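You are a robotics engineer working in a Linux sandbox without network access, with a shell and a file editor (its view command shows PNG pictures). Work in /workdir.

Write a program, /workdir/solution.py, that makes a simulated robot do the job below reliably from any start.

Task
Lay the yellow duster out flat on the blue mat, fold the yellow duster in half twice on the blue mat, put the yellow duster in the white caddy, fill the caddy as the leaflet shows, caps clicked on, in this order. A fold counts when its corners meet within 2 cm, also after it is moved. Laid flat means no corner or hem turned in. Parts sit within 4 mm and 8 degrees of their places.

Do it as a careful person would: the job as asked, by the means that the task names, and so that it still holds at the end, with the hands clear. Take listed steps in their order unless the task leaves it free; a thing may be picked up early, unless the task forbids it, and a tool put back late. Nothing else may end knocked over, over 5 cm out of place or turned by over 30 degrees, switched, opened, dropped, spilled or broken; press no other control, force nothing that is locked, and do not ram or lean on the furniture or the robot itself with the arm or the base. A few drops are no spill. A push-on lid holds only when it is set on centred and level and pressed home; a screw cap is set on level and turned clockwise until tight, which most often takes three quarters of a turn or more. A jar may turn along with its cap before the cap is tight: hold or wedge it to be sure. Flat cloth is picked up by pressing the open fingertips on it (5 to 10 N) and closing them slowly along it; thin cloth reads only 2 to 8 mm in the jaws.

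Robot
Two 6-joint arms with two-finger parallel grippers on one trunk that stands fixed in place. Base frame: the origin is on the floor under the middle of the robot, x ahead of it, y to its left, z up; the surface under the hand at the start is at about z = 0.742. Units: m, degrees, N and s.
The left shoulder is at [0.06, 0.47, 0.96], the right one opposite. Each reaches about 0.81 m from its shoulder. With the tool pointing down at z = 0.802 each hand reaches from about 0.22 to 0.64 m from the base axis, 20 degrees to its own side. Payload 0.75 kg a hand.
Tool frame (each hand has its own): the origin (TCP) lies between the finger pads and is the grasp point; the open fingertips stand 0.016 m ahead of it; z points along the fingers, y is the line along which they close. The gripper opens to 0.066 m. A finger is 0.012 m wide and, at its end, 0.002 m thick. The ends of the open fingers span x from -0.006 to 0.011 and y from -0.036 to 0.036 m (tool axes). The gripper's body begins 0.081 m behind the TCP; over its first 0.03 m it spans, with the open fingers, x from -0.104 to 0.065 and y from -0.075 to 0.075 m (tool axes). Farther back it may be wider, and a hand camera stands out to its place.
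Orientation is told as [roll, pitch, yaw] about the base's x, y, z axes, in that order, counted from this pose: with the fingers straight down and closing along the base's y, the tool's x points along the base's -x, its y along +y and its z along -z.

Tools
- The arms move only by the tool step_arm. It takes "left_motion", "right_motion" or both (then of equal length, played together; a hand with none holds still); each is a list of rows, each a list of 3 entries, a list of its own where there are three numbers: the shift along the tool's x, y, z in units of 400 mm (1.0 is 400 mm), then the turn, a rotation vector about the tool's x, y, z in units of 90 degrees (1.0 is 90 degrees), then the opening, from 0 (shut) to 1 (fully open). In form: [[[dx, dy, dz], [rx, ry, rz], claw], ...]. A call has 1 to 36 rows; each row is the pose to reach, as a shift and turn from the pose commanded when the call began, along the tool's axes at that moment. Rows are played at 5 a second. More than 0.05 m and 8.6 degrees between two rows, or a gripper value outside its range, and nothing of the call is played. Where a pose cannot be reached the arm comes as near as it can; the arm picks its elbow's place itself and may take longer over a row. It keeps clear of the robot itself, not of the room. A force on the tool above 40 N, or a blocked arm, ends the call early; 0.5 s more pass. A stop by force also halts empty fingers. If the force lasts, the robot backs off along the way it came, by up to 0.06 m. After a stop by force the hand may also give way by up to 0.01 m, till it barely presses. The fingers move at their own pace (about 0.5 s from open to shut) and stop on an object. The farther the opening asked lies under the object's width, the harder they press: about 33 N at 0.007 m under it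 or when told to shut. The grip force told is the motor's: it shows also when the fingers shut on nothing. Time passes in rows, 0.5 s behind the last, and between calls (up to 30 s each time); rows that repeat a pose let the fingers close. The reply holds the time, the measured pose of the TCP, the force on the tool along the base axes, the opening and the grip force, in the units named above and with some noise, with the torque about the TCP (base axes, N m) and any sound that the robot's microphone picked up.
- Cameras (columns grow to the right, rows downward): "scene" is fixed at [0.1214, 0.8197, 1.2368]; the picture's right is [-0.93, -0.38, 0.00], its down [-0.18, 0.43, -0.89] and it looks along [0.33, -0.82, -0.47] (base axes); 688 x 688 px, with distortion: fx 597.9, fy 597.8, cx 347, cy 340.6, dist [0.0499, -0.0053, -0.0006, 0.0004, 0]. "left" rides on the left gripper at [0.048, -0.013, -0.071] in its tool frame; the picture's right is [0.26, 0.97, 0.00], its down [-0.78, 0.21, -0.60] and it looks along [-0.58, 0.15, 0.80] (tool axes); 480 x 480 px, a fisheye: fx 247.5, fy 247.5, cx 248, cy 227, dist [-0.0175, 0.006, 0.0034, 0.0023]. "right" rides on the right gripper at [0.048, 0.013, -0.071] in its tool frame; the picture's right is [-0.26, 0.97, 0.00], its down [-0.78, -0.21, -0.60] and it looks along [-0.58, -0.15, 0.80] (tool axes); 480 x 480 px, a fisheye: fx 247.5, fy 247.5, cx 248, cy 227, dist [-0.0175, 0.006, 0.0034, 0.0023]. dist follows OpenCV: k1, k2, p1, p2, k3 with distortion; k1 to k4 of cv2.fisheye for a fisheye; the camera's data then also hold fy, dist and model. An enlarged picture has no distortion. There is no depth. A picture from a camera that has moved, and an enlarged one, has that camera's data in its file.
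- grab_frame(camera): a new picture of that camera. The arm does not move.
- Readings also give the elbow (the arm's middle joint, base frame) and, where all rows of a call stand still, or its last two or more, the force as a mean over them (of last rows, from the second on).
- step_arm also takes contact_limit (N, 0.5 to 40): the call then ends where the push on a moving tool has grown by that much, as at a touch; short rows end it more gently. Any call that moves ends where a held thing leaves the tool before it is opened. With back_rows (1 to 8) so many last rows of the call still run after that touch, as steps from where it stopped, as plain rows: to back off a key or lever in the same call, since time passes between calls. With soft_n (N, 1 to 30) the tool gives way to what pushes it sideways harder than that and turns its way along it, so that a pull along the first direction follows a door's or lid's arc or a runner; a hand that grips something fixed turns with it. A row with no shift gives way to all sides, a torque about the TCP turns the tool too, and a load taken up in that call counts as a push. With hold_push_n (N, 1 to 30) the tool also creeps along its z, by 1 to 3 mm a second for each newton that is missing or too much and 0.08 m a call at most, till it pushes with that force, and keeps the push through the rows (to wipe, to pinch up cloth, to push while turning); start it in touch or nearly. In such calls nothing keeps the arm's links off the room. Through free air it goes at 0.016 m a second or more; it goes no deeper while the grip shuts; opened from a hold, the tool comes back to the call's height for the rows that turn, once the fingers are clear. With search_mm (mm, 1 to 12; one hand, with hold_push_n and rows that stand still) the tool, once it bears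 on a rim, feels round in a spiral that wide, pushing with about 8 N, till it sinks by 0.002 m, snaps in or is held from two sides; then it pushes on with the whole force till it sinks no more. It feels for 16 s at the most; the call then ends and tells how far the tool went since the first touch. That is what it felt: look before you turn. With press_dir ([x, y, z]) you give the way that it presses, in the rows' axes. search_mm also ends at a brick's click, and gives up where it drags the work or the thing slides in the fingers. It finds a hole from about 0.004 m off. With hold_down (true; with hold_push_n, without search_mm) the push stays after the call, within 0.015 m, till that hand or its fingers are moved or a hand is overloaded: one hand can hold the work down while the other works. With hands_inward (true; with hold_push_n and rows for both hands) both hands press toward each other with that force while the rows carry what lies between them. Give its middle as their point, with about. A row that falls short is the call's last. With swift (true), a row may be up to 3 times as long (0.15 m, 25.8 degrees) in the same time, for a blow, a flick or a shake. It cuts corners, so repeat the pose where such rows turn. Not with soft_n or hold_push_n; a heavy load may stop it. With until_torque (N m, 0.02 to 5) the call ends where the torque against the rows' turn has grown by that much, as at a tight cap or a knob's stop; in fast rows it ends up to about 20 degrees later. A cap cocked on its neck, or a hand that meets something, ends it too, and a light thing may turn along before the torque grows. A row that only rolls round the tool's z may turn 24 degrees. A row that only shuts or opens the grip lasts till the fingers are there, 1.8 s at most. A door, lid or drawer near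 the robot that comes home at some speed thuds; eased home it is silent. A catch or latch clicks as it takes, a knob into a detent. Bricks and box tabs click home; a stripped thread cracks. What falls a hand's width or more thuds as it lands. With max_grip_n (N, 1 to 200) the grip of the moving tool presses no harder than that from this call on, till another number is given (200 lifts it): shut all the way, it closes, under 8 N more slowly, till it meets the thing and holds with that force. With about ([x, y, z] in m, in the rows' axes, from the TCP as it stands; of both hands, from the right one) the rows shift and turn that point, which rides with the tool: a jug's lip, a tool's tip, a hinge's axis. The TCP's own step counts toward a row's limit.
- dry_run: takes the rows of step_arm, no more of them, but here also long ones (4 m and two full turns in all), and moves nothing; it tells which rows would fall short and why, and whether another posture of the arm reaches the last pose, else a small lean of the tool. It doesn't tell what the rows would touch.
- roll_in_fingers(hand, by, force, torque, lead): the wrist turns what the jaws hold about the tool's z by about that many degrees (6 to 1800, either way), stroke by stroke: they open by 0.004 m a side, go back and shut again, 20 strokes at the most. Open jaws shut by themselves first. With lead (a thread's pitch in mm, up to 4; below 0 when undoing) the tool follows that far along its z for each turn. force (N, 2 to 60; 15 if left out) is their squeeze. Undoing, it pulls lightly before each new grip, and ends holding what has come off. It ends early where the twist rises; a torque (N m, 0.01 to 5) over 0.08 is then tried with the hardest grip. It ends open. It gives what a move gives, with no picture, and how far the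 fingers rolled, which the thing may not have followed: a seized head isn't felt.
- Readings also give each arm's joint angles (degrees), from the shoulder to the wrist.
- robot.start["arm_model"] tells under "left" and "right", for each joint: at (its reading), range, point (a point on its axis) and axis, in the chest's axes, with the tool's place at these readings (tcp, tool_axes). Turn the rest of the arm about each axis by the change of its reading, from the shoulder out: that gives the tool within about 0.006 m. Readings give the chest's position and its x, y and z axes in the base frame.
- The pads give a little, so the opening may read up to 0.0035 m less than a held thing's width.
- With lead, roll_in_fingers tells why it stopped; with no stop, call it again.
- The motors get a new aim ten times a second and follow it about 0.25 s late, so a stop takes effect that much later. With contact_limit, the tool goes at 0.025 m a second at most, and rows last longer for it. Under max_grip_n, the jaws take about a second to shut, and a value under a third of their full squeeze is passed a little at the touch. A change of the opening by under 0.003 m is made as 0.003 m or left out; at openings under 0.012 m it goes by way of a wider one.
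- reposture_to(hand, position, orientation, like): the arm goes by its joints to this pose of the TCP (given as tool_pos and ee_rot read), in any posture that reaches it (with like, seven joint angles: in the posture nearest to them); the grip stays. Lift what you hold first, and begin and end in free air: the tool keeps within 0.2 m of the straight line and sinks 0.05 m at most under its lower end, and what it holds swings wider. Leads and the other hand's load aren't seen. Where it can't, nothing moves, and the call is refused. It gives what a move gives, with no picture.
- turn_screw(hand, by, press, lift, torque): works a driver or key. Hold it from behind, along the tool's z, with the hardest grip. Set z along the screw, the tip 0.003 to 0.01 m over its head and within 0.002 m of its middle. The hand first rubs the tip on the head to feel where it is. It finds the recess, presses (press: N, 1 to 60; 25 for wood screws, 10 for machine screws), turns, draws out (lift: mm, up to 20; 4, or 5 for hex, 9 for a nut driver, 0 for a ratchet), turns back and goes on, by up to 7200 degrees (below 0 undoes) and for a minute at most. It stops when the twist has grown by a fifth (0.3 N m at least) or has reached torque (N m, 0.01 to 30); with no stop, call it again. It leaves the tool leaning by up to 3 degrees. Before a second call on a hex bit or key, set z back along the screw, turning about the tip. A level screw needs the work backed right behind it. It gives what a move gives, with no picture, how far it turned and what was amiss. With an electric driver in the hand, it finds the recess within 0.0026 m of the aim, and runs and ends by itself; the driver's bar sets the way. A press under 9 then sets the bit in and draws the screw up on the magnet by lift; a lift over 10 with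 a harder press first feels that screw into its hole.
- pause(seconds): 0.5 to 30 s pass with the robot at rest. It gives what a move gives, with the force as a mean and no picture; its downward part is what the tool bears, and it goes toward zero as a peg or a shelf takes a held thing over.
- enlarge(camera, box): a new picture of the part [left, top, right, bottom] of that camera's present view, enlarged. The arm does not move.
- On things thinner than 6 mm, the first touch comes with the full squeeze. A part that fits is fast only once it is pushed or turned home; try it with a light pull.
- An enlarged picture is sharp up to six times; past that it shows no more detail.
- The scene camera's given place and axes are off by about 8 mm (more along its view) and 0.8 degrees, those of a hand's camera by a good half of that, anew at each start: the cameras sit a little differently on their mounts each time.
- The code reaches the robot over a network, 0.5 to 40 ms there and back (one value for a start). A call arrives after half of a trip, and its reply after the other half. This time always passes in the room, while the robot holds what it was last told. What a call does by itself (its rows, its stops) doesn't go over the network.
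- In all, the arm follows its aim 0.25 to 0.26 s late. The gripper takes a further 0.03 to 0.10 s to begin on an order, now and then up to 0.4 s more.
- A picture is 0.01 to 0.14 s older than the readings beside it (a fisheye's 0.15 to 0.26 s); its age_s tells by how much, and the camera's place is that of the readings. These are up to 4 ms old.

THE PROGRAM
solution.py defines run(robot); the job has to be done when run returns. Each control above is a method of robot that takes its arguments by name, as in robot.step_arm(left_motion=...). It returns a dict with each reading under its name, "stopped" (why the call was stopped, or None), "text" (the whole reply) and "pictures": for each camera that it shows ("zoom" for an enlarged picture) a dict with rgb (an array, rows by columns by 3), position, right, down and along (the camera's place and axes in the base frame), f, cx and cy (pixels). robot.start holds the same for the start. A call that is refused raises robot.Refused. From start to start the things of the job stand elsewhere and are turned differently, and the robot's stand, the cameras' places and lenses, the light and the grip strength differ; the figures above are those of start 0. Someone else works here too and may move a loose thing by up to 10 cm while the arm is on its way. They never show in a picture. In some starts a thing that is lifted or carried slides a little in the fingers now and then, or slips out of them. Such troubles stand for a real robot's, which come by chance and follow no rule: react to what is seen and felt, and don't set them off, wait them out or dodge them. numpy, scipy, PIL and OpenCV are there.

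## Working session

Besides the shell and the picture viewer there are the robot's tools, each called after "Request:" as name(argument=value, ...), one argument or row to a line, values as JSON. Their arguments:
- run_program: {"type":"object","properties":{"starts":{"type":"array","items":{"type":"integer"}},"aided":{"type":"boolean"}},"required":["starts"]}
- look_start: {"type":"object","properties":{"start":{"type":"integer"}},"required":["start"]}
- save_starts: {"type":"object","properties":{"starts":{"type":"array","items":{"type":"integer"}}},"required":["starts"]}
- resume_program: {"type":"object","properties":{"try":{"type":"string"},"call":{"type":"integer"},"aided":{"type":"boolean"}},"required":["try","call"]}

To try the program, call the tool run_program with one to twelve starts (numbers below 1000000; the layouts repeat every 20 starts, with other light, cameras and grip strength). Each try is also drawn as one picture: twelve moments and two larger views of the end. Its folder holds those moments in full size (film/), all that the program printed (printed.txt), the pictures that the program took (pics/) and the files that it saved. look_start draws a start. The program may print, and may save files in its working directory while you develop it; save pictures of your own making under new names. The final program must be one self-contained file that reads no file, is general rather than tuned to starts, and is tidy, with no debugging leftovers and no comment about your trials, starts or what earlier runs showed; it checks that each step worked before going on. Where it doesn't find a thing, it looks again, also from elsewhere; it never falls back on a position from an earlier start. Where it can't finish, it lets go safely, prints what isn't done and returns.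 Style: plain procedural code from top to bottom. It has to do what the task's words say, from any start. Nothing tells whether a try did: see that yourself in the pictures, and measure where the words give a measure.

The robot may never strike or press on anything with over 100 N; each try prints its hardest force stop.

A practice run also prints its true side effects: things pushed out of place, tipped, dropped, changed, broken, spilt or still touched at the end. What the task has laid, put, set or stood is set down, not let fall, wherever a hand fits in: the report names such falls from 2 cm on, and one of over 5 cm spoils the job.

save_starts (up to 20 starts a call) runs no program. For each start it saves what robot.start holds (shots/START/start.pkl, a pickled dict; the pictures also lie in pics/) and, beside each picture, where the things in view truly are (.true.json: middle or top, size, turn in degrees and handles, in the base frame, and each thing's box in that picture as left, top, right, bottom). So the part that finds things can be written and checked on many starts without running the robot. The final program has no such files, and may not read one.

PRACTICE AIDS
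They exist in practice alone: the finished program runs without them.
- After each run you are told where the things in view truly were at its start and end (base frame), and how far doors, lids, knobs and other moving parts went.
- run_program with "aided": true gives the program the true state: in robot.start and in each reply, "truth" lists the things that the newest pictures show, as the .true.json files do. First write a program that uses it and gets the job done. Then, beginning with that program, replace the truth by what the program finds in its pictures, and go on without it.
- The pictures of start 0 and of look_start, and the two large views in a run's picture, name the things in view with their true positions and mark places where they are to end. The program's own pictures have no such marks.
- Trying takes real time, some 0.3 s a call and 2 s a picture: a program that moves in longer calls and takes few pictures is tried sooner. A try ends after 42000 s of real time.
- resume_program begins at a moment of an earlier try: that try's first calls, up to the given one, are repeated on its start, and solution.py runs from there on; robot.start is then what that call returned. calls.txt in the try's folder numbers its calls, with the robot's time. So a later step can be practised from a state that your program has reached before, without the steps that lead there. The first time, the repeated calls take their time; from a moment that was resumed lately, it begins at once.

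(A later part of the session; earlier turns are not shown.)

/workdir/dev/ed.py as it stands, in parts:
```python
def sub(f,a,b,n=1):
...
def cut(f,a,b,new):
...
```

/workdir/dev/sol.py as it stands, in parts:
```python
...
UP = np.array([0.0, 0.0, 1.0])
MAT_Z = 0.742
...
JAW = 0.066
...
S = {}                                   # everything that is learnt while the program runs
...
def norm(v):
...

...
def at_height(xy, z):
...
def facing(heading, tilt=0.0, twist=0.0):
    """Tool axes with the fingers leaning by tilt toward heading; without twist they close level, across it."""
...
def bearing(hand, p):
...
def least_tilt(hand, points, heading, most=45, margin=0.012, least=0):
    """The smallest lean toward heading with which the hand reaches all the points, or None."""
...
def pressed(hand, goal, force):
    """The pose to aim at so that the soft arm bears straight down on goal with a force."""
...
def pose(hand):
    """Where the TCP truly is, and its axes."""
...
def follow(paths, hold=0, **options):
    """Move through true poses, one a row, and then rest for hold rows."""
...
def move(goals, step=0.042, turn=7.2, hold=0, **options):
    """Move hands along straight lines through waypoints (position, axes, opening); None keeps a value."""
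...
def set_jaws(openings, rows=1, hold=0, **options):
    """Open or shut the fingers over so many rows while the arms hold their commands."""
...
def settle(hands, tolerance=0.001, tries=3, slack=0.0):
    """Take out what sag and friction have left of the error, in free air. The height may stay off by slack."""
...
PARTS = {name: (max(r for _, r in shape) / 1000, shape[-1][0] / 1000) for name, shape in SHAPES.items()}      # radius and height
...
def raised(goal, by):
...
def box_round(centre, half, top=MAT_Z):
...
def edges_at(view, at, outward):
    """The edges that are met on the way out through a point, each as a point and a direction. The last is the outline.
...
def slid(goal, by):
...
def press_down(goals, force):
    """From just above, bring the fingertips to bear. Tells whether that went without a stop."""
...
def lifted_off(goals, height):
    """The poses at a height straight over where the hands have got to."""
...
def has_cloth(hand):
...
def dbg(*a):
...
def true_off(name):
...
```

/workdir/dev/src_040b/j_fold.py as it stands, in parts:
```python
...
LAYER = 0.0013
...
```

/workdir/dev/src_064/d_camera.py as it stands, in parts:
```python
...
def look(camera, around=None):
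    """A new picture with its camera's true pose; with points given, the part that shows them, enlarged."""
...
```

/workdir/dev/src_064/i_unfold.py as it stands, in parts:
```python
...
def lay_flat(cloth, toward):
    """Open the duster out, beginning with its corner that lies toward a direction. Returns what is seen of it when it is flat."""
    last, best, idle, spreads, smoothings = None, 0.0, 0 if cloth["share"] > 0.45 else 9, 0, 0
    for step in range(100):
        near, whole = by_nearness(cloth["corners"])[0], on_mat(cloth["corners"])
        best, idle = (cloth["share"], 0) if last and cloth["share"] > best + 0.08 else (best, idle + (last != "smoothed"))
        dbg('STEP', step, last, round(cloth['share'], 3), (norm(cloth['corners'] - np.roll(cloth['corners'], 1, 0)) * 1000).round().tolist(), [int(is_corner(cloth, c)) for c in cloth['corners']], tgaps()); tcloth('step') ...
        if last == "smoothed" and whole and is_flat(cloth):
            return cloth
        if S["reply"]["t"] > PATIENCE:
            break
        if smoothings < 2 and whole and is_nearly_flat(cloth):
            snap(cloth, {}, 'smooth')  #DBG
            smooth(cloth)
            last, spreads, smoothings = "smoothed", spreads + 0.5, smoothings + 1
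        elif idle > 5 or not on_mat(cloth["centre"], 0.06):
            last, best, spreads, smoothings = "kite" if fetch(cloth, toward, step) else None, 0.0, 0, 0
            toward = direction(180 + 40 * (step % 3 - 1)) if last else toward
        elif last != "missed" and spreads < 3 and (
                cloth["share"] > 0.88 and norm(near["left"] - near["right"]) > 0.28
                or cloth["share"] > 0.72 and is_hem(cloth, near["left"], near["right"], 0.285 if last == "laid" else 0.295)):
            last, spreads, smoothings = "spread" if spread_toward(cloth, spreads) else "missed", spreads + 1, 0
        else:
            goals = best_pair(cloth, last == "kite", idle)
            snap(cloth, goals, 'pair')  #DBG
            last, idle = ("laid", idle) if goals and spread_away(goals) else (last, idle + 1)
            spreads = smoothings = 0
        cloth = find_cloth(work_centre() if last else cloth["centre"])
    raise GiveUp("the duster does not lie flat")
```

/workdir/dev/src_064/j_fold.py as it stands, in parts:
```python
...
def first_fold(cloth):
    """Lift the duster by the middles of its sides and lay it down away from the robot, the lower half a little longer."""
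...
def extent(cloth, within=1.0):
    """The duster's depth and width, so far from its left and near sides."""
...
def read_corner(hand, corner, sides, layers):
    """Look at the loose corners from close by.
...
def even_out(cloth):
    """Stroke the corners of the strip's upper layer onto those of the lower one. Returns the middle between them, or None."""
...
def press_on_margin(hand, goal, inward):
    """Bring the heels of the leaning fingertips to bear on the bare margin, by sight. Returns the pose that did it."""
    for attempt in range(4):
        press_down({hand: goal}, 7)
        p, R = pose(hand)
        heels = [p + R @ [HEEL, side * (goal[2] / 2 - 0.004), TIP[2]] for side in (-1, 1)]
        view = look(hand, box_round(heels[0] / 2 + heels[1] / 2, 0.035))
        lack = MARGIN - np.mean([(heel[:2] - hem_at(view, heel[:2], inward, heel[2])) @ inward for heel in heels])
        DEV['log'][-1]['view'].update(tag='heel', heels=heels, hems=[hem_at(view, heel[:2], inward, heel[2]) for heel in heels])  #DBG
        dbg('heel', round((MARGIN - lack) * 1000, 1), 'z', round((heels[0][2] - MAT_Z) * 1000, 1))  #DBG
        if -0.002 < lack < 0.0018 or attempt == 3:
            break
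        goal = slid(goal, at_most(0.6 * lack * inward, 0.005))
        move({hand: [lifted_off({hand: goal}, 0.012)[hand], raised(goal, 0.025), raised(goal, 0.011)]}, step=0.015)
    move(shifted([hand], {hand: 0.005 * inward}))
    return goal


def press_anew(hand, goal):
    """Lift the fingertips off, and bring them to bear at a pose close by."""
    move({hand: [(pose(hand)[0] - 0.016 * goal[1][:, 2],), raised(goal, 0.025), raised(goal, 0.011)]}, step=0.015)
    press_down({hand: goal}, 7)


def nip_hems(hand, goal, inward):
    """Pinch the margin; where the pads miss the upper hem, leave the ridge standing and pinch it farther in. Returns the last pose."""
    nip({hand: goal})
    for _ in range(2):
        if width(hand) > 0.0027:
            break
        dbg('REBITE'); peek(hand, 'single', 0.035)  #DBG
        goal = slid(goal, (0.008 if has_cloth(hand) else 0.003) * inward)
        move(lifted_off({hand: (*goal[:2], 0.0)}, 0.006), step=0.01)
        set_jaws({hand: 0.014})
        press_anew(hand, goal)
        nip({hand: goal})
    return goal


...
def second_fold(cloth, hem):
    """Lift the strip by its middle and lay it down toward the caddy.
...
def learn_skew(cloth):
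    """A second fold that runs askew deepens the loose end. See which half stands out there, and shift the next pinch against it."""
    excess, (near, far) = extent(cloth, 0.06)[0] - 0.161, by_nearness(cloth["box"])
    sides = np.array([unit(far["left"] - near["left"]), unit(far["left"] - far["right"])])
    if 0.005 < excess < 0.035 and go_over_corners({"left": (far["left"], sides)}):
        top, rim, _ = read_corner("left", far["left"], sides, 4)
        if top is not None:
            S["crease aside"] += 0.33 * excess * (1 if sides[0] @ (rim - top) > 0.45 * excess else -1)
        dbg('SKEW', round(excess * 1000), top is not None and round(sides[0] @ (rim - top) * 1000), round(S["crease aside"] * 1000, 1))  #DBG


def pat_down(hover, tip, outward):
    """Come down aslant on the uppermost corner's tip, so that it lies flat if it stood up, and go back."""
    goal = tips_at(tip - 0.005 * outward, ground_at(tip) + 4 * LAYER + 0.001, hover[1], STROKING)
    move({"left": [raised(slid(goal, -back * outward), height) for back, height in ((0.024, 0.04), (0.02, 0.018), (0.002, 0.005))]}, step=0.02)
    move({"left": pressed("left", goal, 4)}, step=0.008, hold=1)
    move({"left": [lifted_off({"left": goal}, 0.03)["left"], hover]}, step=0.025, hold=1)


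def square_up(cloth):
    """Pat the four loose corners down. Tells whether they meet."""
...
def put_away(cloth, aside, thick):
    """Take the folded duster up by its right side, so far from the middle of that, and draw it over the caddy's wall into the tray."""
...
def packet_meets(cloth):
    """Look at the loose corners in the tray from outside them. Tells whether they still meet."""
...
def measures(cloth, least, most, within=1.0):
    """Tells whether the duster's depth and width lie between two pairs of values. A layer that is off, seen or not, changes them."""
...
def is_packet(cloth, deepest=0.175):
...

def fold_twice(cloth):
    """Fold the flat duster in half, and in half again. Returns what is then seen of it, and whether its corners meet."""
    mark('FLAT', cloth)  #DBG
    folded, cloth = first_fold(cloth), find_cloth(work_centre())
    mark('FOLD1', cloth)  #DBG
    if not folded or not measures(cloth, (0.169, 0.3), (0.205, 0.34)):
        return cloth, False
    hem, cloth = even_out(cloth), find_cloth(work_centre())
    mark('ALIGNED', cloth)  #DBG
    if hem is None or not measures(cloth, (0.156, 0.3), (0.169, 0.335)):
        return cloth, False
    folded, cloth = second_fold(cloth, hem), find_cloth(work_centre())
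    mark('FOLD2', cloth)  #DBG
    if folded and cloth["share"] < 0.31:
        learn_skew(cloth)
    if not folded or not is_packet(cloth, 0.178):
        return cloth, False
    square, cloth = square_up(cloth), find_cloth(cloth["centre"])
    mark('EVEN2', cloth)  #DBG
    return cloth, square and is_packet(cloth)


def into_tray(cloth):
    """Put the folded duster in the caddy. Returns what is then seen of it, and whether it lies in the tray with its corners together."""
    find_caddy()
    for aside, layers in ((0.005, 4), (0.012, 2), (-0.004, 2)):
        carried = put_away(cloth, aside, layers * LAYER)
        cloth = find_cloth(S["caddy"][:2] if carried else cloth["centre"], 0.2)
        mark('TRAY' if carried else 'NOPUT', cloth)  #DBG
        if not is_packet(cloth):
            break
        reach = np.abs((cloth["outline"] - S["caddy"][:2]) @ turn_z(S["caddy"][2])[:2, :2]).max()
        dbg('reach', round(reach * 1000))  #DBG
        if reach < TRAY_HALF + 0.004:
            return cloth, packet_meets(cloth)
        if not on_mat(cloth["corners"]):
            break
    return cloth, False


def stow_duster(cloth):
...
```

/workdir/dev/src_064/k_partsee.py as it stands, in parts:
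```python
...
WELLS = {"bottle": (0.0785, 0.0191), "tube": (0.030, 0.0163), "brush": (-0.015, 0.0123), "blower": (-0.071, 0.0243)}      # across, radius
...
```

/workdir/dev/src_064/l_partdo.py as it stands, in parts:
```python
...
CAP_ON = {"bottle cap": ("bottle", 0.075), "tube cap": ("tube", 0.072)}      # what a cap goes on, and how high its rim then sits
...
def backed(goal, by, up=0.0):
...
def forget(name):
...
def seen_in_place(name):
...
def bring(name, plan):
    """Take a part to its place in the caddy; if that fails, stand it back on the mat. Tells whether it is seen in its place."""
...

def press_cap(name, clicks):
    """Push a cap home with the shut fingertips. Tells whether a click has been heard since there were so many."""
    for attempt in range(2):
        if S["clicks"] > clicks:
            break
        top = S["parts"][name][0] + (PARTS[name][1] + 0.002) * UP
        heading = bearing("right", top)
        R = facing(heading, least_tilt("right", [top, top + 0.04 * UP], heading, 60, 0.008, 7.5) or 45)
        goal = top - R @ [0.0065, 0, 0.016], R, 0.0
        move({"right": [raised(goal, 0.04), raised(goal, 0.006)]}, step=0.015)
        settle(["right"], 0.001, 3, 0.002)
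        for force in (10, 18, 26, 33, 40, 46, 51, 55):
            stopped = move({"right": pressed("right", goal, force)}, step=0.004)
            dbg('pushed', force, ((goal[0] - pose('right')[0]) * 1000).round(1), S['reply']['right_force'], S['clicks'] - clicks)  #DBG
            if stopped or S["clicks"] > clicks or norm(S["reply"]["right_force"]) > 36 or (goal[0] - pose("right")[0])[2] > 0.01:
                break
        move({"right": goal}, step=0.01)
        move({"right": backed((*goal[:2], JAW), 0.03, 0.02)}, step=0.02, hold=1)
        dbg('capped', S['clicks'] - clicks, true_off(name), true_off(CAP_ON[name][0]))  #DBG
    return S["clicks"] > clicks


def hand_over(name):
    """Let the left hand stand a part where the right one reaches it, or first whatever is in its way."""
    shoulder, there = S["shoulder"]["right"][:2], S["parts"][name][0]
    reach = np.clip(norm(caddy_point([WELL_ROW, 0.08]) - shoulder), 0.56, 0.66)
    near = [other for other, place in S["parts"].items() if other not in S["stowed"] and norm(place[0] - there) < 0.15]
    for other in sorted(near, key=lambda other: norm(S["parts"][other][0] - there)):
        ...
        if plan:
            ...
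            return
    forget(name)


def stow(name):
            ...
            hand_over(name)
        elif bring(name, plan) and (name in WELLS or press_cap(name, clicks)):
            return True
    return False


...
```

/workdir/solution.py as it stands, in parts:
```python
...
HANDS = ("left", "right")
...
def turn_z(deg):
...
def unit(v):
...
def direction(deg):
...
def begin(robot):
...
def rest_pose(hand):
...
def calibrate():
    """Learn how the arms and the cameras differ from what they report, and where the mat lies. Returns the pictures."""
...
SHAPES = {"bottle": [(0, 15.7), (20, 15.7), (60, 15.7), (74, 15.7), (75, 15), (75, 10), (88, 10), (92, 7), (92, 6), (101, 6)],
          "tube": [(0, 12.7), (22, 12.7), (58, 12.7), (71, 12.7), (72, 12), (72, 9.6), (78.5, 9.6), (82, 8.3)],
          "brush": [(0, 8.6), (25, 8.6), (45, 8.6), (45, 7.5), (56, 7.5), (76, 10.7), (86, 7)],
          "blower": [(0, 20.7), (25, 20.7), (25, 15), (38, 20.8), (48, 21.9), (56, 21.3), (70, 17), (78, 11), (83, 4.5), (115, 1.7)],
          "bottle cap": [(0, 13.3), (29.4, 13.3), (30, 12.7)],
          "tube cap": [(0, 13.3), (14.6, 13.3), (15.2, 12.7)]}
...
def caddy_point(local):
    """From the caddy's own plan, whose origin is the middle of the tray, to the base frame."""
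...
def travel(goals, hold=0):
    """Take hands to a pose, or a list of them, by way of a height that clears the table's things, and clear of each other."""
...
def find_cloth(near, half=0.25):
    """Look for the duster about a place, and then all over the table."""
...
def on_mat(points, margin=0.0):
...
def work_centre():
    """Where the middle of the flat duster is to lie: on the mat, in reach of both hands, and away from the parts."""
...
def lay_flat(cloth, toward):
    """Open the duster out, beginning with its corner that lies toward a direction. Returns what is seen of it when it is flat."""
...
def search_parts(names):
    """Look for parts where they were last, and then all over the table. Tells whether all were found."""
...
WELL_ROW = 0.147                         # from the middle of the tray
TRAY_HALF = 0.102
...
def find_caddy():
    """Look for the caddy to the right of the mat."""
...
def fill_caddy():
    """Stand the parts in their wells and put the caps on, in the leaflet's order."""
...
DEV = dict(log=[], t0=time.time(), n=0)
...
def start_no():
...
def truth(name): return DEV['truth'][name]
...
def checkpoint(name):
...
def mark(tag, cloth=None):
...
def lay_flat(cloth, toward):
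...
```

```bash
cd /workdir; grep -n -E "pushed|capped" runs/064_start5641/dbg.txt | head -40; echo; for f in runs/0[3-6]*/dbg.txt; do grep -B1 "capped" $f | grep pushed | sed "s|^|$(basename $(dirname $f)) |"; done | tail -70; python3 dev/stat52.py
```

```text
305:[636 1008s] pushed 10 [1.  0.2 0.4] [-3.7, -1.9, 11.9] 0
306:[637 1009s] pushed 18 [ 1.7 -0.6  0.9] [-7.0, -4.3, 16.5] 0
307:[638 1011s] pushed 26 [2.4 0.2 1.2] [-2.8, -1.0, 22.3] 0
309:[639 1012s] pushed 33 [2.7 0.6 1.5] [-7.5, -4.2, 25.0] 1
310:[641 1016s] capped 1 ([0.0, 0.0, 1.5], 0) ([1.0, -1.5, -0.5], 0)
347:[688 1077s] pushed 10 [1.8 0.9 1.9] [-6.9, -3.6, 10.2] 0
348:[689 1078s] pushed 18 [1.5 1.8 2.1] [-0.8, -2.0, 16.6] 0
349:[690 1080s] pushed 26 [2.6 2.4 2.6] [-7.7, -4.6, 20.5] 0
350:[691 1081s] pushed 33 [2.4 2.3 2.8] [4.2, 1.7, 26.7] 0
351:[692 1083s] pushed 40 [2.8 2.6 3. ] [5.4, 0.3, 30.3] 0
352:[693 1084s] pushed 46 [2.8 2.  3.2] [-0.7, -1.1, 34.4] 0
353:[694 1085s] pushed 51 [3.2 2.1 3.3] [-1.4, -1.7, 37.8] 0
354:[696 1089s] capped 0 ([0.0, 0.0, 1.4], 0) ([1.0, -2.0, 0.0], 0)
355:[701 1096s] pushed 10 [0.6 2.8 1.9] [-0.9, -0.2, 12.6] 0
356:[702 1098s] pushed 18 [1.2 3.5 2.4] [-4.7, -2.3, 15.7] 0
357:[703 1099s] pushed 26 [1.2 4.1 2.6] [-5.6, -2.5, 21.9] 0
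358:[704 1101s] pushed 33 [1.6 4.  2.5] [-5.4, -3.6, 27.2] 0
359:[705 1102s] pushed 40 [2.2 4.5 2.6] [-4.7, -1.9, 31.1] 0
360:[706 1103s] pushed 46 [3.3 5.1 3.6] [-13.9, -5.7, 33.4] 0
361:[708 1107s] capped 0 ([0.0, 0.0, 1.4], 0) ([1.0, -2.0, 0.0], 0)

032_start2100 [234 284s] pushed -0.016 [ -3.2  -3.  -12.2] [-6.2, -1.9, 12.8] 0.0258 ([1.0, 2.0, 1.5], 3) []
032_start2100 [287 342s] pushed -0.016 [ -3.4  -2.5 -10.1] [-0.1, 0.3, 9.6] 0.0262 ([3.0, 1.0, 1.4], 4) []
034_start3314 [220 291s] pushed 18 [0.8 2.1 3.2] [-2.8, -1.0, 14.7] 1
034_start3314 [279 373s] pushed 40 [4.3 0.4 5.3] [-1.6, -0.6, 29.4] 1
034_start3321 [220 284s] pushed 18 [0.1 2.  1.4] [5.1, 3.4, 16.7] 1
034_start3321 [264 345s] pushed 26 [1.7 2.3 2.9] [1.9, 0.3, 21.5] 1
034_start3343 [219 279s] pushed 10 [0.3 0.1 1.4] [-3.4, -0.7, 11.0] 1
034_start3343 [263 340s] pushed 51 [2.7 1.  4.3] [4.0, -0.2, 36.5] 1
034_start3366 [221 295s] pushed 33 [1.9 2.6 3.8] [-3.2, -0.2, 25.0] 1
034_start3366 [266 360s] pushed 40 [3.5 1.3 5.1] [-5.5, -1.6, 28.2] 1
034_start3402 [222 282s] pushed 33 [2.2 2.4 5. ] [-2.8, -1.4, 23.7] 1
034_start3402 [264 340s] pushed 33 [3.6 0.6 6. ] [3.7, 1.4, 24.1] 1
034_start3415 [238 318s] pushed 26 [3.8 0.1 4.6] [2.0, 1.1, 21.9] 1
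034_start3415 [294 400s] pushed 26 [3.3 1.  5.5] [-0.9, -0.1, 18.4] 1
034_start3437 [238 297s] pushed 26 [2.3 1.  4.4] [-6.3, -1.0, 18.7] 1
034_start3437 [286 360s] pushed 33 [ 3.3 -0.1  5.2] [0.9, 0.3, 22.5] 1
044_start5342 [594 939s] pushed 26 [2.4 0.3 3.8] [-5.1, -3.2, 19.7] 1
044_start5342 [640 1000s] pushed 40 [5.  0.5 5.6] [-3.6, -2.1, 29.6] 1
044_start5368 [385 577s] pushed 18 [1.6 0.3 2.6] [-2.6, -0.8, 15.3] 1
044_start5368 [423 632s] pushed 18 [3.  1.2 4.1] [-4.0, -1.4, 15.2] 1
044_start5474 [402 593s] pushed 40 [3.6 1.  4.8] [2.3, -0.1, 25.7] 1
044_start5474 [448 656s] pushed 40 [ 5.  -0.2  5.9] [2.4, -0.5, 27.1] 1
064_start5640 [449 633s] pushed 26 [1.6 1.3 3.5] [0.7, 1.7, 20.6] 1
064_start5640 [495 693s] pushed 18 [1.3 0.4 3.8] [-1.1, -0.1, 15.5] 1
064_start5641 [639 1012s] pushed 33 [2.7 0.6 1.5] [-7.5, -4.2, 25.0] 1
064_start5641 [694 1085s] pushed 51 [3.2 2.1 3.3] [-1.4, -1.7, 37.8] 0
064_start5641 [706 1103s] pushed 46 [3.3 5.1 3.6] [-13.9, -5.7, 33.4] 0
064_start5643 [702 1011s] pushed 33 [ 2.5 -0.4  3.6] [-3.8, -1.2, 26.9] 1
064_start5643 [744 1069s] pushed 10 [0.9 0.1 3.4] [4.3, 1.2, 12.9] 1
064_start5645 [584 829s] pushed 26 [1.8 1.4 4.9] [5.3, 4.0, 20.3] 1
064_start5645 [642 907s] pushed 18 [1.5 0.5 6. ] [2.5, 1.0, 14.2] 1
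064_start5648 [600 853s] pushed 18 [2.3 1.6 3.1] [-5.0, 0.4, 15.8] 1
064_start5648 [644 913s] pushed 40 [4.  0.6 5.2] [-1.1, -1.1, 29.8] 1
064_start5657 [652 922s] pushed 40 [2.1 1.7 3.1] [4.0, 1.4, 30.0] 1
064_start5657 [694 983s] pushed 33 [ 2.4 -0.1  3.7] [1.9, 0.5, 24.6] 1
064_start5659 [411 568s] pushed 33 [2.4 0.9 2.7] [5.7, 1.8, 28.8] 1
064_start5659 [459 631s] pushed 33 [0.6 1.  3. ] [5.4, 1.0, 24.5] 1
064_start5661 [677 1013s] pushed 26 [2.  0.6 1.8] [-2.1, -1.9, 21.8] 1
064_start5661 [720 1074s] pushed 18 [0.8 0.4 2.5] [3.3, 1.7, 16.0] 1
5640 [228 329s] SKEW 5 8 4.7    [(-5, 0.09), (2, 1.38)]
5645 [197 277s] SKEW 6 26 4.9    [(-26, 0.23), (-22, 0.83), (-4, 1.35)]
5645 [355 514s] SKEW 6 11 7.0    [(-14, 0.5), (-6, 1.68)]
5652 [379 572s] SKEW 13 -1 -1.3    [(-8, 1.64)]
5658 [269 415s] SKEW 8 16 5.8    [(-16, 0.35), (2, 1.27)]
5661 [351 532s] SKEW 6 2 0.9    [(-4, 1.16)]
5665 [207 318s] SKEW 13 18 7.4    [(-18, 0.64), (-3, 1.54)]
5665 [368 560s] SKEW 18 26 13.4    [(-34, 0.29), (-10, 1.8)]
```

```bash
cd /workdir; cat > dev/stat53.py <<'E'
import sys,glob,os,re,pickle
sys.path.insert(0,'/workdir/dev')
from sol import *
rows=[]
for d in sorted(glob.glob('/workdir/runs/0[4-6]*')):
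    if int(os.path.basename(d)[:3])<45: continue
    if not os.path.exists(d+'/dbg.txt'): continue
    L=open(d+'/dbg.txt').read().split('\n')
    steps=[]
    for l in L:
        m=re.match(r'\[(\d+) (\d+)s\] STEP (\d+) (\S+) ([\d.]+)',l)
        if m: steps.append((int(m[1]),int(m[2]),int(m[3]),m[4],float(m[5])))
    for i,s in enumerate(steps[:-1]):
        f=d+'/cloth_%04d.pkl'%s[0]
        if not os.path.exists(f): continue
        c=pickle.load(open(f,'rb'))
        if c['tag']!='pair' or len(c['marks'])<2: continue
        nx=steps[i+1]
        if nx[2]!=s[2]+1: continue
        # steps until smoothed
        k=next((j-i for j in range(i+1,len(steps)) if steps[j][3]=='smoothed' or steps[j][2]==0),None)
        a,b=np.array(c['marks'])[:,:2]
        x0=c['outline'][:,0].min()
        tr=c.get('true')
        dc=[round(norm(tr[:,:2]-p).min()*1000) for p in (a,b)] if tr is not None else None
        rows.append((os.path.basename(d),s[3],s[4],round((min(a[0],b[0])-x0)*1000),round((max(a[0],b[0])-x0)*1000),round(norm(a-b)*1000),dc,nx[3],nx[4],k))
rows=[r for r in rows if r[1]!='kite']
for lo,hi in ((0,.5),(.5,.65),(.65,.8),(.8,1.1)):
    for nm,t in (('near',lambda r:r[4]<120),('mid',lambda r:120<=r[4]<190),('side',lambda r:r[4]>=190)):
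        R=[r for r in rows if lo<=r[2]<hi and t(r)]
        if R: print(lo,hi,nm,len(R),'next share %.2f'%np.mean([r[8] for r in R]),'>.8: %.2f'%np.mean([r[8]>.8 for r in R]),'steps to smooth %.1f'%np.mean([r[9] or 8 for r in R]))
for r in rows:
    if r[2]>.65: print(r)
E
python3 dev/stat53.py
```

```text
0 0.5 near 41 next share 0.65 >.8: 0.32 steps to smooth 5.7
0 0.5 mid 35 next share 0.52 >.8: 0.14 steps to smooth 6.3
0 0.5 side 51 next share 0.66 >.8: 0.27 steps to smooth 5.2
0.5 0.65 near 40 next share 0.73 >.8: 0.47 steps to smooth 5.1
0.5 0.65 mid 8 next share 0.71 >.8: 0.38 steps to smooth 4.6
0.5 0.65 side 51 next share 0.72 >.8: 0.43 steps to smooth 5.2
0.65 0.8 near 31 next share 0.79 >.8: 0.55 steps to smooth 5.8
0.65 0.8 mid 5 next share 0.81 >.8: 0.40 steps to smooth 4.8
0.65 0.8 side 30 next share 0.78 >.8: 0.40 steps to smooth 4.8
0.8 1.1 near 37 next share 0.81 >.8: 0.70 steps to smooth 4.4
0.8 1.1 side 9 next share 0.86 >.8: 0.89 steps to smooth 4.0
('045_start5521', 'laid', 0.833, 21, 72, 262, [27, 33], 'laid', 0.896, 3)
('045_start5522', 'laid', 0.703, 24, 277, 269, [29, 26], 'laid', 1.024, 2)
('045_start5523', 'laid', 0.681, 37, 146, 217, [42, 41], 'laid', 0.784, 3)
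('045_start5523', 'laid', 0.784, 23, 43, 225, [29, 25], 'laid', 0.942, 2)
('045_start5524', 'laid', 0.691, 48, 107, 190, [57, 58], 'laid', 0.78, 10)
('045_start5524', 'laid', 0.78, 25, 80, 266, [24, 27], 'laid', 0.458, 9)
('045_start5526', 'laid', 0.776, 25, 252, 236, [32, 30], 'laid', 0.723, 4)
('045_start5526', 'laid', 0.723, 31, 255, 224, [38, 31], 'laid', 0.716, 3)
('045_start5526', 'laid', 0.716, 25, 54, 267, [18, 23], 'laid', 0.971, 2)
('045_start5528', 'laid', 0.764, 24, 257, 243, [18, 29], 'laid', 0.71, 8)
('045_start5528', 'laid', 0.71, 48, 279, 231, [26, 24], 'laid', 0.518, 7)
('045_start5528', 'laid', 0.869, 23, 28, 224, [27, 21], 'laid', 0.763, 5)
('045_start5528', 'laid', 0.763, 28, 40, 220, [36, 27], 'laid', 0.75, 4)
('045_start5528', 'laid', 0.75, 25, 310, 288, [19, 12], 'laid', 0.77, 3)
('045_start5528', 'laid', 0.674, 42, 46, 221, [41, 40], 'laid', 0.82, 7)
('045_start5528', 'laid', 0.82, 25, 56, 261, [23, 29], 'laid', 0.371, 6)
('045_start5529', 'laid', 0.673, 32, 133, 243, [43, 40], 'laid', 0.672, 4)
('045_start5529', 'laid', 0.672, 22, 127, 264, [26, 24], 'laid', 0.888, 3)
('045_start5532', 'laid', 0.788, 28, 48, 247, [28, 28], 'laid', 0.859, 3)
('045_start5538', 'laid', 0.651, 31, 92, 235, [39, 34], 'laid', 0.874, 3)
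('045_start5550', 'missed', 0.88, 30, 250, 226, [23, 44], 'laid', 0.714, 5)
('045_start5550', 'laid', 0.714, 20, 278, 260, [5, 21], 'laid', 0.748, 4)
('045_start5550', 'laid', 0.748, 32, 48, 268, [32, 16], 'laid', 0.875, 3)
('045_start5550', 'laid', 0.742, 25, 264, 238, [28, 18], 'laid', 0.743, 5)
('045_start5550', 'laid', 0.743, 32, 264, 236, [17, 27], 'laid', 0.635, 4)
('061_start5560', 'spread', 0.931, 29, 271, 245, [43, 8], 'laid', 0.842, 3)
('061_start5561', 'missed', 0.892, 32, 68, 261, [39, 32], 'laid', 0.894, 3)
('061_start5561', 'spread', 0.869, 17, 27, 264, [23, 28], 'laid', 0.982, 4)
('061_start5562', 'missed', 0.833, 31, 79, 251, [43, 35], 'laid', 0.882, 3)
('061_start5563', 'laid', 0.71, 24, 122, 263, [29, 23], 'laid', 0.916, 6)
('061_start5563', 'spread', 0.892, 21, 24, 247, [43, 26], 'laid', 0.84, 3)
('061_start5563', 'laid', 0.828, 28, 36, 258, [29, 27], 'laid', 0.876, 3)
('061_start5564', 'laid', 0.71, 22, 263, 242, [29, 26], 'laid', 0.756, 4)
('061_start5564', 'laid', 0.756, 36, 269, 233, [22, 39], 'laid', 0.805, 3)
('061_start5564', 'laid', 0.805, 31, 43, 265, [28, 27], 'laid', 0.977, 2)
('061_start5564', 'laid', 0.819, 21, 57, 249, [20, 30], 'laid', 0.858, 3)
('061_start5568', 'laid', 0.73, 21, 30, 224, [30, 29], 'laid', 0.817, 5)
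('061_start5568', 'spread', 0.846, 28, 39, 222, [36, 45], 'laid', 0.794, 3)
('061_start5568', 'laid', 0.741, 21, 293, 275, [29, 30], 'laid', 0.893, 5)
('061_start5568', 'missed', 0.866, 27, 49, 246, [38, 43], 'laid', 0.794, 3)
('061_start5572', 'laid', 0.661, 31, 35, 189, [41, 40], 'laid', 0.784, 4)
('061_start5572', 'laid', 0.784, 21, 295, 279, [21, 28], 'laid', 0.899, 3)
('061_start5572', 'laid', 0.654, 30, 43, 211, [41, 34], 'laid', 0.656, 5)
('061_start5572', 'laid', 0.656, 21, 26, 236, [25, 22], 'laid', 0.81, 4)
('061_start5572', 'laid', 0.81, 21, 61, 259, [28, 17], 'laid', 0.857, 3)
('061_start5577', 'missed', 0.74, 31, 32, 231, [35, 39], 'laid', 0.871, 3)
('061_start5578', 'spread', 0.858, 27, 28, 231, [39, 50], 'laid', 0.798, 3)
('061_start5578', 'spread', 0.877, 28, 37, 233, [49, 41], 'laid', 0.813, 12)
('061_start5578', 'laid', 0.813, 23, 29, 272, [20, 25], 'laid', 0.844, 11)
('061_start5578', 'laid', 0.681, 32, 278, 247, [42, 32], 'laid', 0.876, 3)
('062_start5581', 'laid', 0.817, 22, 86, 241, [25, 24], 'laid', 0.499, 4)
('062_start5581', 'laid', 0.736, 20, 275, 272, [17, 24], 'laid', 0.932, 2)
('062_start5585', 'missed', 0.898, 46, 64, 246, [38, 42], 'laid', 0.819, 3)
('062_start5587', 'laid', 0.843, 22, 265, 244, [30, 17], 'laid', 0.839, 3)
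('062_start5590', 'laid', 0.709, 23, 114, 264, [30, 29], 'laid', 0.845, 3)
('062_start5591', 'missed', 0.727, 27, 75, 246, [40, 37], 'laid', 0.347, None)
('062_start5591', 'spread', 0.78, 30, 37, 221, [28, 39], 'laid', 0.618, None)
('062_start5591', 'laid', 0.673, 37, 48, 217, [37, 39], 'laid', 0.754, None)
('062_start5591', 'laid', 0.754, 31, 275, 248, [38, 34], 'laid', 0.638, None)
('062_start5593', 'laid', 0.683, 219, 223, 265, [92, 33], 'laid', 0.766, None)
('062_start5593', 'laid', 0.766, 233, 246, 277, [79, 37], 'laid', 0.747, None)
('062_start5593', 'laid', 0.747, 37, 52, 256, [36, 23], 'laid', 0.846, None)
('062_start5596', 'laid', 0.692, 29, 261, 232, [29, 40], 'laid', 0.759, 3)
('062_start5596', 'laid', 0.759, 242, 266, 247, [15, 33], 'laid', 0.907, 2)
('062_start5596', 'smoothed', 0.873, 23, 285, 271, [30, 26], 'laid', 0.84, 5)
('062_start5596', 'missed', 0.83, 17, 45, 266, [28, 14], 'laid', 0.848, 3)
('062_start5599', 'spread', 0.823, 35, 283, 248, [29, 29], 'laid', 0.844, 11)
('062_start5599', 'laid', 0.731, 33, 260, 244, [34, 45], 'laid', 0.886, 7)
('062_start5599', 'laid', 0.735, 26, 276, 251, [29, 31], 'laid', 1.003, 2)
('063_start5601', 'laid', 0.788, 21, 65, 225, [26, 28], 'laid', 0.837, 4)
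('063_start5601', 'laid', 0.837, 28, 50, 225, [37, 27], 'laid', 0.807, 3)
('063_start5602', 'laid', 0.793, 31, 277, 246, [29, 16], 'laid', 0.9, 3)
('063_start5602', 'laid', 0.753, 24, 78, 238, [31, 28], 'laid', 0.906, 3)
('063_start5609', 'laid', 0.781, 23, 269, 247, [30, 23], 'laid', 0.79, 3)
('063_start5609', 'smoothed', 1.007, 16, 21, 268, [23, 17], 'laid', 0.831, 3)
('063_start5609', 'spread', 0.889, 18, 292, 274, [23, 24], 'laid', 0.907, 2)
('063_start5621', 'spread', 0.875, 18, 23, 267, [24, 17], 'laid', 0.883, 3)
('063_start5622', 'laid', 0.682, 34, 274, 244, [18, 39], 'laid', 0.728, None)
('063_start5622', 'laid', 0.728, 34, 57, 216, [46, 39], 'laid', 0.715, None)
('063_start5622', 'laid', 0.715, 20, 57, 238, [15, 23], 'laid', 0.836, None)
('063_start5622', 'laid', 0.836, 27, 28, 232, [29, 30], 'laid', 0.818, None)
('063_start5622', 'laid', 0.818, 30, 43, 223, [25, 40], 'laid', 0.783, None)
('063_start5622', 'laid', 0.783, 20, 24, 233, [22, 19], 'laid', 0.794, None)
('063_start5625', 'laid', 0.756, 21, 32, 226, [30, 29], 'laid', 0.749, 4)
('063_start5625', 'laid', 0.749, 34, 262, 227, [30, 39], 'laid', 0.898, 3)
('063_start5625', 'smoothed', 0.98, 20, 31, 266, [24, 9], 'laid', 0.893, 3)
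('063_start5632', 'missed', 0.85, 28, 58, 242, [39, 42], 'laid', 0.803, 3)
('063_start5638', 'missed', 0.826, 28, 58, 238, [47, 39], 'laid', 0.767, 3)
('063_start5638', 'laid', 0.68, 31, 244, 213, [43, 29], 'laid', 0.854, 3)
('064_start5640', 'missed', 0.845, 32, 77, 243, [44, 35], 'laid', 0.85, 3)
('064_start5641', 'laid', 0.741, 37, 42, 212, [22, 30], 'laid', 0.836, None)
('064_start5641', 'spread', 0.809, 28, 36, 235, [55, 41], 'laid', 0.819, None)
('064_start5641', 'spread', 0.823, 25, 26, 237, [39, 49], 'laid', 0.77, None)
('064_start5641', 'laid', 0.77, 18, 65, 236, [23, 24], 'laid', 0.986, None)
('064_start5641', 'laid', 0.663, 31, 126, 202, [39, 22], 'laid', 0.784, None)
('064_start5641', 'spread', 0.863, 22, 43, 244, [40, 43], 'laid', 0.807, None)
('064_start5641', 'laid', 0.807, 16, 73, 250, [22, 11], 'laid', 0.765, None)
('064_start5641', 'laid', 0.765, 32, 75, 223, [35, 35], 'laid', 0.8, None)
('064_start5642', 'laid', 0.722, 24, 50, 222, [24, 31], 'laid', 0.78, 12)
('064_start5642', 'laid', 0.78, 30, 254, 225, [39, 27], 'laid', 0.676, 11)
('064_start5642', 'laid', 0.676, 32, 267, 235, [15, 32], 'laid', 0.534, 10)
('064_start5642', 'smoothed', 0.989, 34, 35, 249, [38, 40], 'laid', 0.84, 3)
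('064_start5643', 'laid', 0.671, 34, 259, 228, [44, 31], 'laid', 0.448, 5)
('064_start5643', 'laid', 0.851, 25, 54, 258, [29, 19], 'laid', 0.966, 2)
('064_start5652', 'smoothed', 0.936, 29, 34, 232, [39, 35], 'laid', 0.486, 4)
('064_start5657', 'laid', 0.869, 31, 275, 244, [24, 28], 'laid', 0.917, 2)
('064_start5658', 'laid', 0.846, 32, 53, 242, [28, 28], 'laid', 0.823, 3)
('064_start5661', 'smoothed', 0.948, 16, 18, 279, [22, 26], 'laid', 0.929, 2)
('064_start5661', 'smoothed', 0.916, 23, 292, 280, [20, 29], 'laid', 0.928, 2)
('064_start5665', 'laid', 0.663, 31, 52, 221, [41, 43], 'laid', 0.748, 5)
('064_start5665', 'laid', 0.748, 21, 48, 239, [26, 22], 'laid', 0.842, 4)
('064_start5665', 'laid', 0.842, 21, 296, 276, [20, 27], 'laid', 0.874, 3)
```

```bash
cd /workdir; PYTHONPATH=dev python3 - <<'E'
from ed import *
sub('j_fold.py','''def press_anew(hand, goal):''','''def press_anew(hand, goal, force):''')
sub('j_fold.py','''raised(goal, 0.025), raised(goal, 0.011)]}, step=0.015)
    press_down({hand: goal}, 7)
''','''raised(goal, 0.025), raised(goal, 0.011)]}, step=0.015)
    press_down({hand: goal}, force)
''')
sub('j_fold.py','''        goal = slid(goal, (0.008 if has_cloth(hand) else 0.003) * inward)
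        move(lifted_off({hand: (*goal[:2], 0.0)}, 0.006), step=0.01)
        set_jaws({hand: 0.014})
        press_anew(hand, goal)
''','''        farther, opening, force = (0.008, 0.018, 4.5) if has_cloth(hand) else (0.003, goal[2], 7)
        off = (pose(hand)[0] - goal[0])[:2]
        goal = slid((*goal[:2], opening), off + (farther - off @ inward) * inward)
        move(lifted_off({hand: (*goal[:2], 0.0)}, 0.006), step=0.01)
        set_jaws({hand: 0.014})
        press_anew(hand, goal, force)
''')
sub('j_fold.py','''    press_anew(hand, goal)
    return goal''','''    press_anew(hand, goal, 7)
    return goal''')
cut('j_fold.py','''        top, rim, _ = read_corner("left", far["left"], sides, 4)''','''def pat_down''','''        view = look("left", box_round(far["left"] - 0.016 * sides.sum(0), 0.055))
        edges = edges_at(view, at_height(far["left"] - 0.036 * sides[1], MAT_Z + 4 * LAYER + 0.002), sides[0])
        inner = [(edges[-1][0] - point) @ sides[0] for point, _ in edges[:-1]]
        way = any(0.004 < depth < 0.021 for depth in inner) - (len(edges) == 1)
        S["crease aside"] = np.clip(S["crease aside"] + 0.27 * way * min(excess, 0.02), -0.007, 0.012)
        dbg('SKEW', round(excess * 1000), np.round(np.multiply(inner, 1000)), round(S["crease aside"] * 1000, 1))  #DBG


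''')
sub('i_unfold.py','''elif idle > 5 or not on_mat''','''elif idle > (8 if cloth["share"] > 0.8 else 5) or not on_mat''')
sub('i_unfold.py','''0 if cloth["share"] > 0.45 else 9, 0, 0''','''0 if cloth["share"] > 0.45 else 9, 0, 0''')
cut('l_partdo.py','def press_cap','def hand_over','''def press_cap(name, clicks):
    """Push a cap home with the shut fingertips, step by step and at last firmly. Tells whether a click has been heard since there were so many."""
    for firm in (22, 32, 40):
        if S["clicks"] > clicks:
            break
        top = S["parts"][name][0] + (PARTS[name][1] + 0.002) * UP
        heading = bearing("right", top)
        R = facing(heading, least_tilt("right", [top, top + 0.04 * UP], heading, 60, 0.008, 7.5) or 45)
        goal = top - R @ [0.0065, 0, 0.016], R, 0.0
        move({"right": [raised(goal, 0.04), raised(goal, 0.006)]}, step=0.015)
        settle(["right"], 0.001, 3, 0.002)
        for force in (10, 18, 26, 33, 40, 46):
            stopped = move({"right": pressed("right", goal, force)}, step=0.004)
            dbg('pushed', force, ((goal[0] - pose('right')[0]) * 1000).round(1), S['reply']['right_force'], S['clicks'] - clicks)  #DBG
            if stopped or S["clicks"] > clicks or (goal[0] - pose("right")[0])[2] > 0.01:
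                break
            if force == 46 or norm(S["reply"]["right_force"]) > 31:
                follow({"right": [pressed("right", goal, force + firm)]}, hold=1)
                dbg('shoved', force + firm, ((goal[0] - pose('right')[0]) * 1000).round(1), S['reply']['right_force'], S['clicks'] - clicks, S['reply']['text'][:300])  #DBG
                break
        move({"right": goal}, step=0.01)
        move({"right": backed((*goal[:2], JAW), 0.03, 0.02)}, step=0.02, hold=1)
        dbg('capped', S['clicks'] - clicks, true_off(name), true_off(CAP_ON[name][0]))  #DBG
    return S["clicks"] > clicks


''')
sub('l_partdo.py','''        elif bring(name, plan) and (name in WELLS or press_cap(name, clicks)):
            return True
''','''        elif bring(name, plan):
            if name in WELLS or press_cap(name, clicks):
                return True
            if seen_in_place(name):
                return False
            forget(name)
''')
E
cat dev/ed.py; grep -n "def search_parts" -A45 src/k_partsee.py; sed -n 1,143p src/d_camera.py | grep -n "def look" -A25
```

```text
def sub(f,a,b,n=1):
    f='/workdir/src/'+f if '/' not in f else f
    s=open(f).read(); assert s.count(a)>=1,(f,a); open(f,'w').write(s.replace(a,b) if n==0 else s.replace(a,b,n))
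def cut(f,a,b,new):
    f='/workdir/src/'+f if '/' not in f else f
    s=open(f).read(); i=s.index(a); j=s.index(b,i) if b else len(s); open(f,'w').write(s[:i]+new+s[j:])
181:def search_parts(names):
182-    """Look for parts where they were last, and then all over the table. Tells whether all were found."""
183-    for spot in [S["last seen"][name] for name in names if name in S["last seen"]][:1] + list(S["mat"][:2] + np.array([[0.11, 0.33], [0.03, 0.05], [-0.08, 0.36], [0.2, 0.36], [0.05, -0.28], [-0.1, -0.05]])):
184-        hand = "left" if spot[1] > min(S["mat"][1] - 0.08, 0) else "right"
185-        views, box = [], box_round(spot, 0.19, 0.83)
186-        for swing in (-55, 55):
187-            travel({hand: viewpoint(hand, at_height(spot, TABLE_Z), 0.27, swing), OTHER[hand]: rest_pose(OTHER[hand])}, hold=1)
188-            views.append(look(hand, box))
189-        locate_parts(views + [look("scene", box)], [name for name in names if name not in S["parts"]])
190-        if all(name in S["parts"] for name in names):
191-            return True
192-    return False
193-
194-
195-# ---------------------------------------------------------------- seeing the caddy
196-
197-WELLS = {"bottle": (0.0785, 0.0191), "tube": (0.030, 0.0163), "brush": (-0.015, 0.0123), "blower": (-0.071, 0.0243)}      # across, radius
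198-WELL_ROW = 0.147                         # from the middle of the tray
199-TRAY_HALF = 0.102
200-RIM_Z, FLOOR_Z = 0.770, 0.745
201-
202-
203-def well_floor(name):
204-    return at_height(caddy_point([WELL_ROW, WELLS[name][0]]), FLOOR_Z)
205-
206-
207-def rim_points(wells):
208-    """Points along the rims of some wells, and the directions across them, in the caddy's plan."""
209-    ring = direction(np.arange(0, 360, 10)).T
210-    return np.vstack([[WELL_ROW, WELLS[name][0]] + WELLS[name][1] * ring for name in wells]), np.tile(ring, (len(wells), 1))
211-
212-
213-def brightness(view):
214-    """How bright the white things are; not a number on all else."""
215-    grey = cv2.GaussianBlur(view["rgb"].astype(np.float32), (0, 0), 0.7).min(2) * np.float32(np.mean(S["gain"].get(view["camera"], 1)))
216-    return np.where(hsv(view)[1] < 0.35, grey, np.float32("nan"))
217-
218-
219-def fit_caddy(views, caddy, wells, steps):
220-    """Fit the caddy's place, turn and rim height to the bright rims of its wells. Returns these, and how much the rims stand out.
221-
222-    Each step is a spacing, and how many times it is tried to each side in place, in turn and in height."""
223-    points, across = rim_points(wells)
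224-    lines = np.array([points + o * across for o in (-0.002, 0, 0.002)])
225-    pivot = points.mean(0)
226-    images = [brightness(view) for view in views]
27:def look(camera, around=None):
28-    """A new picture with its camera's true pose; with points given, the part that shows them, enlarged."""
29-    side = size = S["lens"][camera]["rgb"].shape[0]
30-    if around is not None:
31-        pixels = np.clip(project(place_view(dict(S["lens"][camera], camera=camera, q=S["joints"].get(camera))), around), 0, size)
32-        side = np.clip(np.ptp(pixels, axis=0).max(), size / 6, size)
33-    if side < 0.75 * size:
34-        corner = np.clip((pixels.min(0) + pixels.max(0) - side) / 2, 0, size - side)
35-        picture = S["robot"].enlarge(camera=camera, box=[int(b) for b in np.r_[corner, corner + side]])["pictures"]["zoom"]
36-    else:
37-        picture = S["robot"].grab_frame(camera=camera)["pictures"][camera]
38-    view = dict(picture, camera=camera, hands=[(*pose(hand), width(hand)) for hand in HANDS])
39-    if camera != "scene":
40-        p, R = S["mount_read"][camera]
41-        tool_axes = camera_axes(view) @ R.T
42-        view["q"] = inverse(camera, view["position"] - tool_axes @ p, tool_axes, S["joints"][camera])
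43-    return place_view(view)
44-
45-
46-def camera_rays(view, pixels):
47-    """Unit rays in the camera's own axes."""
48-    d = (np.asarray(pixels, float).reshape(-1, 2) - [view["cx"], view["cy"]]) / [view["f"], view.get("fy", view["f"])]
49-    if view.get("model") == "fisheye":
50-        k, r = view["dist"], np.maximum(norm(d), 1e-9)
51-        t = r
52-        for _ in range(8):
```

```bash
cd /workdir; PYTHONPATH=dev python3 - <<'E'
from ed import *
cut('j_fold.py','def fold_twice',None,'''def fold_twice(cloth):
    """Fold the flat duster in half, and in half again. Returns what is then seen of it, and what is wrong with it or None."""
    mark('FLAT', cloth)  #DBG
    folded, cloth = first_fold(cloth), find_cloth(work_centre())
    mark('FOLD1', cloth)  #DBG
    if not folded or not measures(cloth, (0.169, 0.3), (0.205, 0.34)):
        return cloth, "the first fold is off the middle" if folded else "the first fold was not made"
    hem, cloth = even_out(cloth), find_cloth(work_centre())
    mark('ALIGNED', cloth)  #DBG
    if hem is None or not measures(cloth, (0.156, 0.3), (0.169, 0.335)):
        return cloth, "the corners of the first fold do not meet"
    folded, cloth = second_fold(cloth, hem), find_cloth(work_centre())
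    mark('FOLD2', cloth)  #DBG
    if folded and cloth["share"] < 0.31:
        learn_skew(cloth)
    if not folded or not is_packet(cloth, 0.178):
        return cloth, "the second fold is uneven (%d by %d mm)" % tuple(np.multiply(extent(cloth, 0.06), 1000)) if folded else "the second fold was not made"
    square, cloth = square_up(cloth), find_cloth(cloth["centre"])
    mark('EVEN2', cloth)  #DBG
    return cloth, None if square and is_packet(cloth) else "the four corners do not meet"


def into_tray(cloth):
    """Put the folded duster in the caddy. Returns what is then seen of it, and what is wrong with it or None."""
    find_caddy()
    for aside, layers in ((0.005, 4), (0.012, 2), (-0.004, 2)):
        carried = put_away(cloth, aside, layers * LAYER)
        cloth = find_cloth(S["caddy"][:2] if carried else cloth["centre"], 0.2)
        mark('TRAY' if carried else 'NOPUT', cloth)  #DBG
        if not is_packet(cloth):
            return cloth, "the folds shifted as the duster was taken up"
        reach = np.abs((cloth["outline"] - S["caddy"][:2]) @ turn_z(S["caddy"][2])[:2, :2]).max()
        dbg('reach', round(reach * 1000))  #DBG
        if reach < TRAY_HALF + 0.004:
            return cloth, None if packet_meets(cloth) else "the corners have parted in the tray"
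        if not on_mat(cloth["corners"]):
            break
    return cloth, "the duster did not get into the tray"


def stow_duster(cloth):
    """Lay the duster out, fold it and put it in the caddy. Where a check fails, open it out again and begin anew."""
    toward = unit([1, -0.35])
    while True:
        cloth, flaw = fold_twice(lay_flat(cloth, toward))
        if flaw is None:
            cloth, flaw = into_tray(cloth)
        dbg('VERDICT', flaw is None)  #DBG
        if flaw is None:
            return
        print("Beginning anew after %d s: %s." % (S["reply"]["t"], flaw))
        toward = direction(135 if cloth["share"] < 0.4 else 180)
''')
E
cat > dev/e21.py <<'E'
_fixed = fixed_balls
def fixed_balls():
    c = np.array(DEV['heap']); return np.vstack([_fixed(), [[c[0] + a, c[1] + b, 0.755, 0.045] for a in (-.04, .03) for b in (-.04, .04)]])
_press = press_cap
def press_cap(name, clicks):
    ok = _press(name, clicks)
    if ok and start_no() != 5641 and (name == 'tube cap' or start_no() % 2):
        dbg('AGAIN'); _press(name, S['clicks']); dbg('in place', seen_in_place(name))
    return ok
def body(robot):
    DEV['heap'] = None
    begin(robot); views = calibrate(); DEV['heap'] = truth('yellow duster')['centre']
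    find_caddy()
    search_parts(list(SHAPES)); checkpoint('found')
    fill_caddy()
    travel({h: rest_pose(h) for h in HANDS}); look('scene', box_round(caddy_point([WELL_ROW, 0]), 0.1, 0.86))
E
cat build.py; python3 build.py dev/e21.py; python3 dev/lint.py solution.py
```

```text
import sys, glob
# build.py [experiment.py]: concatenates src/*.py (+ devtools + experiment) into solution.py
code=''.join(open(f).read() for f in sorted(glob.glob('/workdir/src/*.py')))
lib=code+open('/workdir/dev/devtools.py').read()
open('/workdir/dev/sol.py','w').write(lib)
if len(sys.argv)>1: code=lib+'\n'+open(sys.argv[1]).read()+'\ndef run(robot):\n    dev_run(robot, body)\n'
else:
    import re
    code=re.sub(r'(?m)^.*#DBG\n','',code).rstrip()+'\n'
compile(code,'solution.py','exec')
open('/workdir/solution.py','w').write(code)
```

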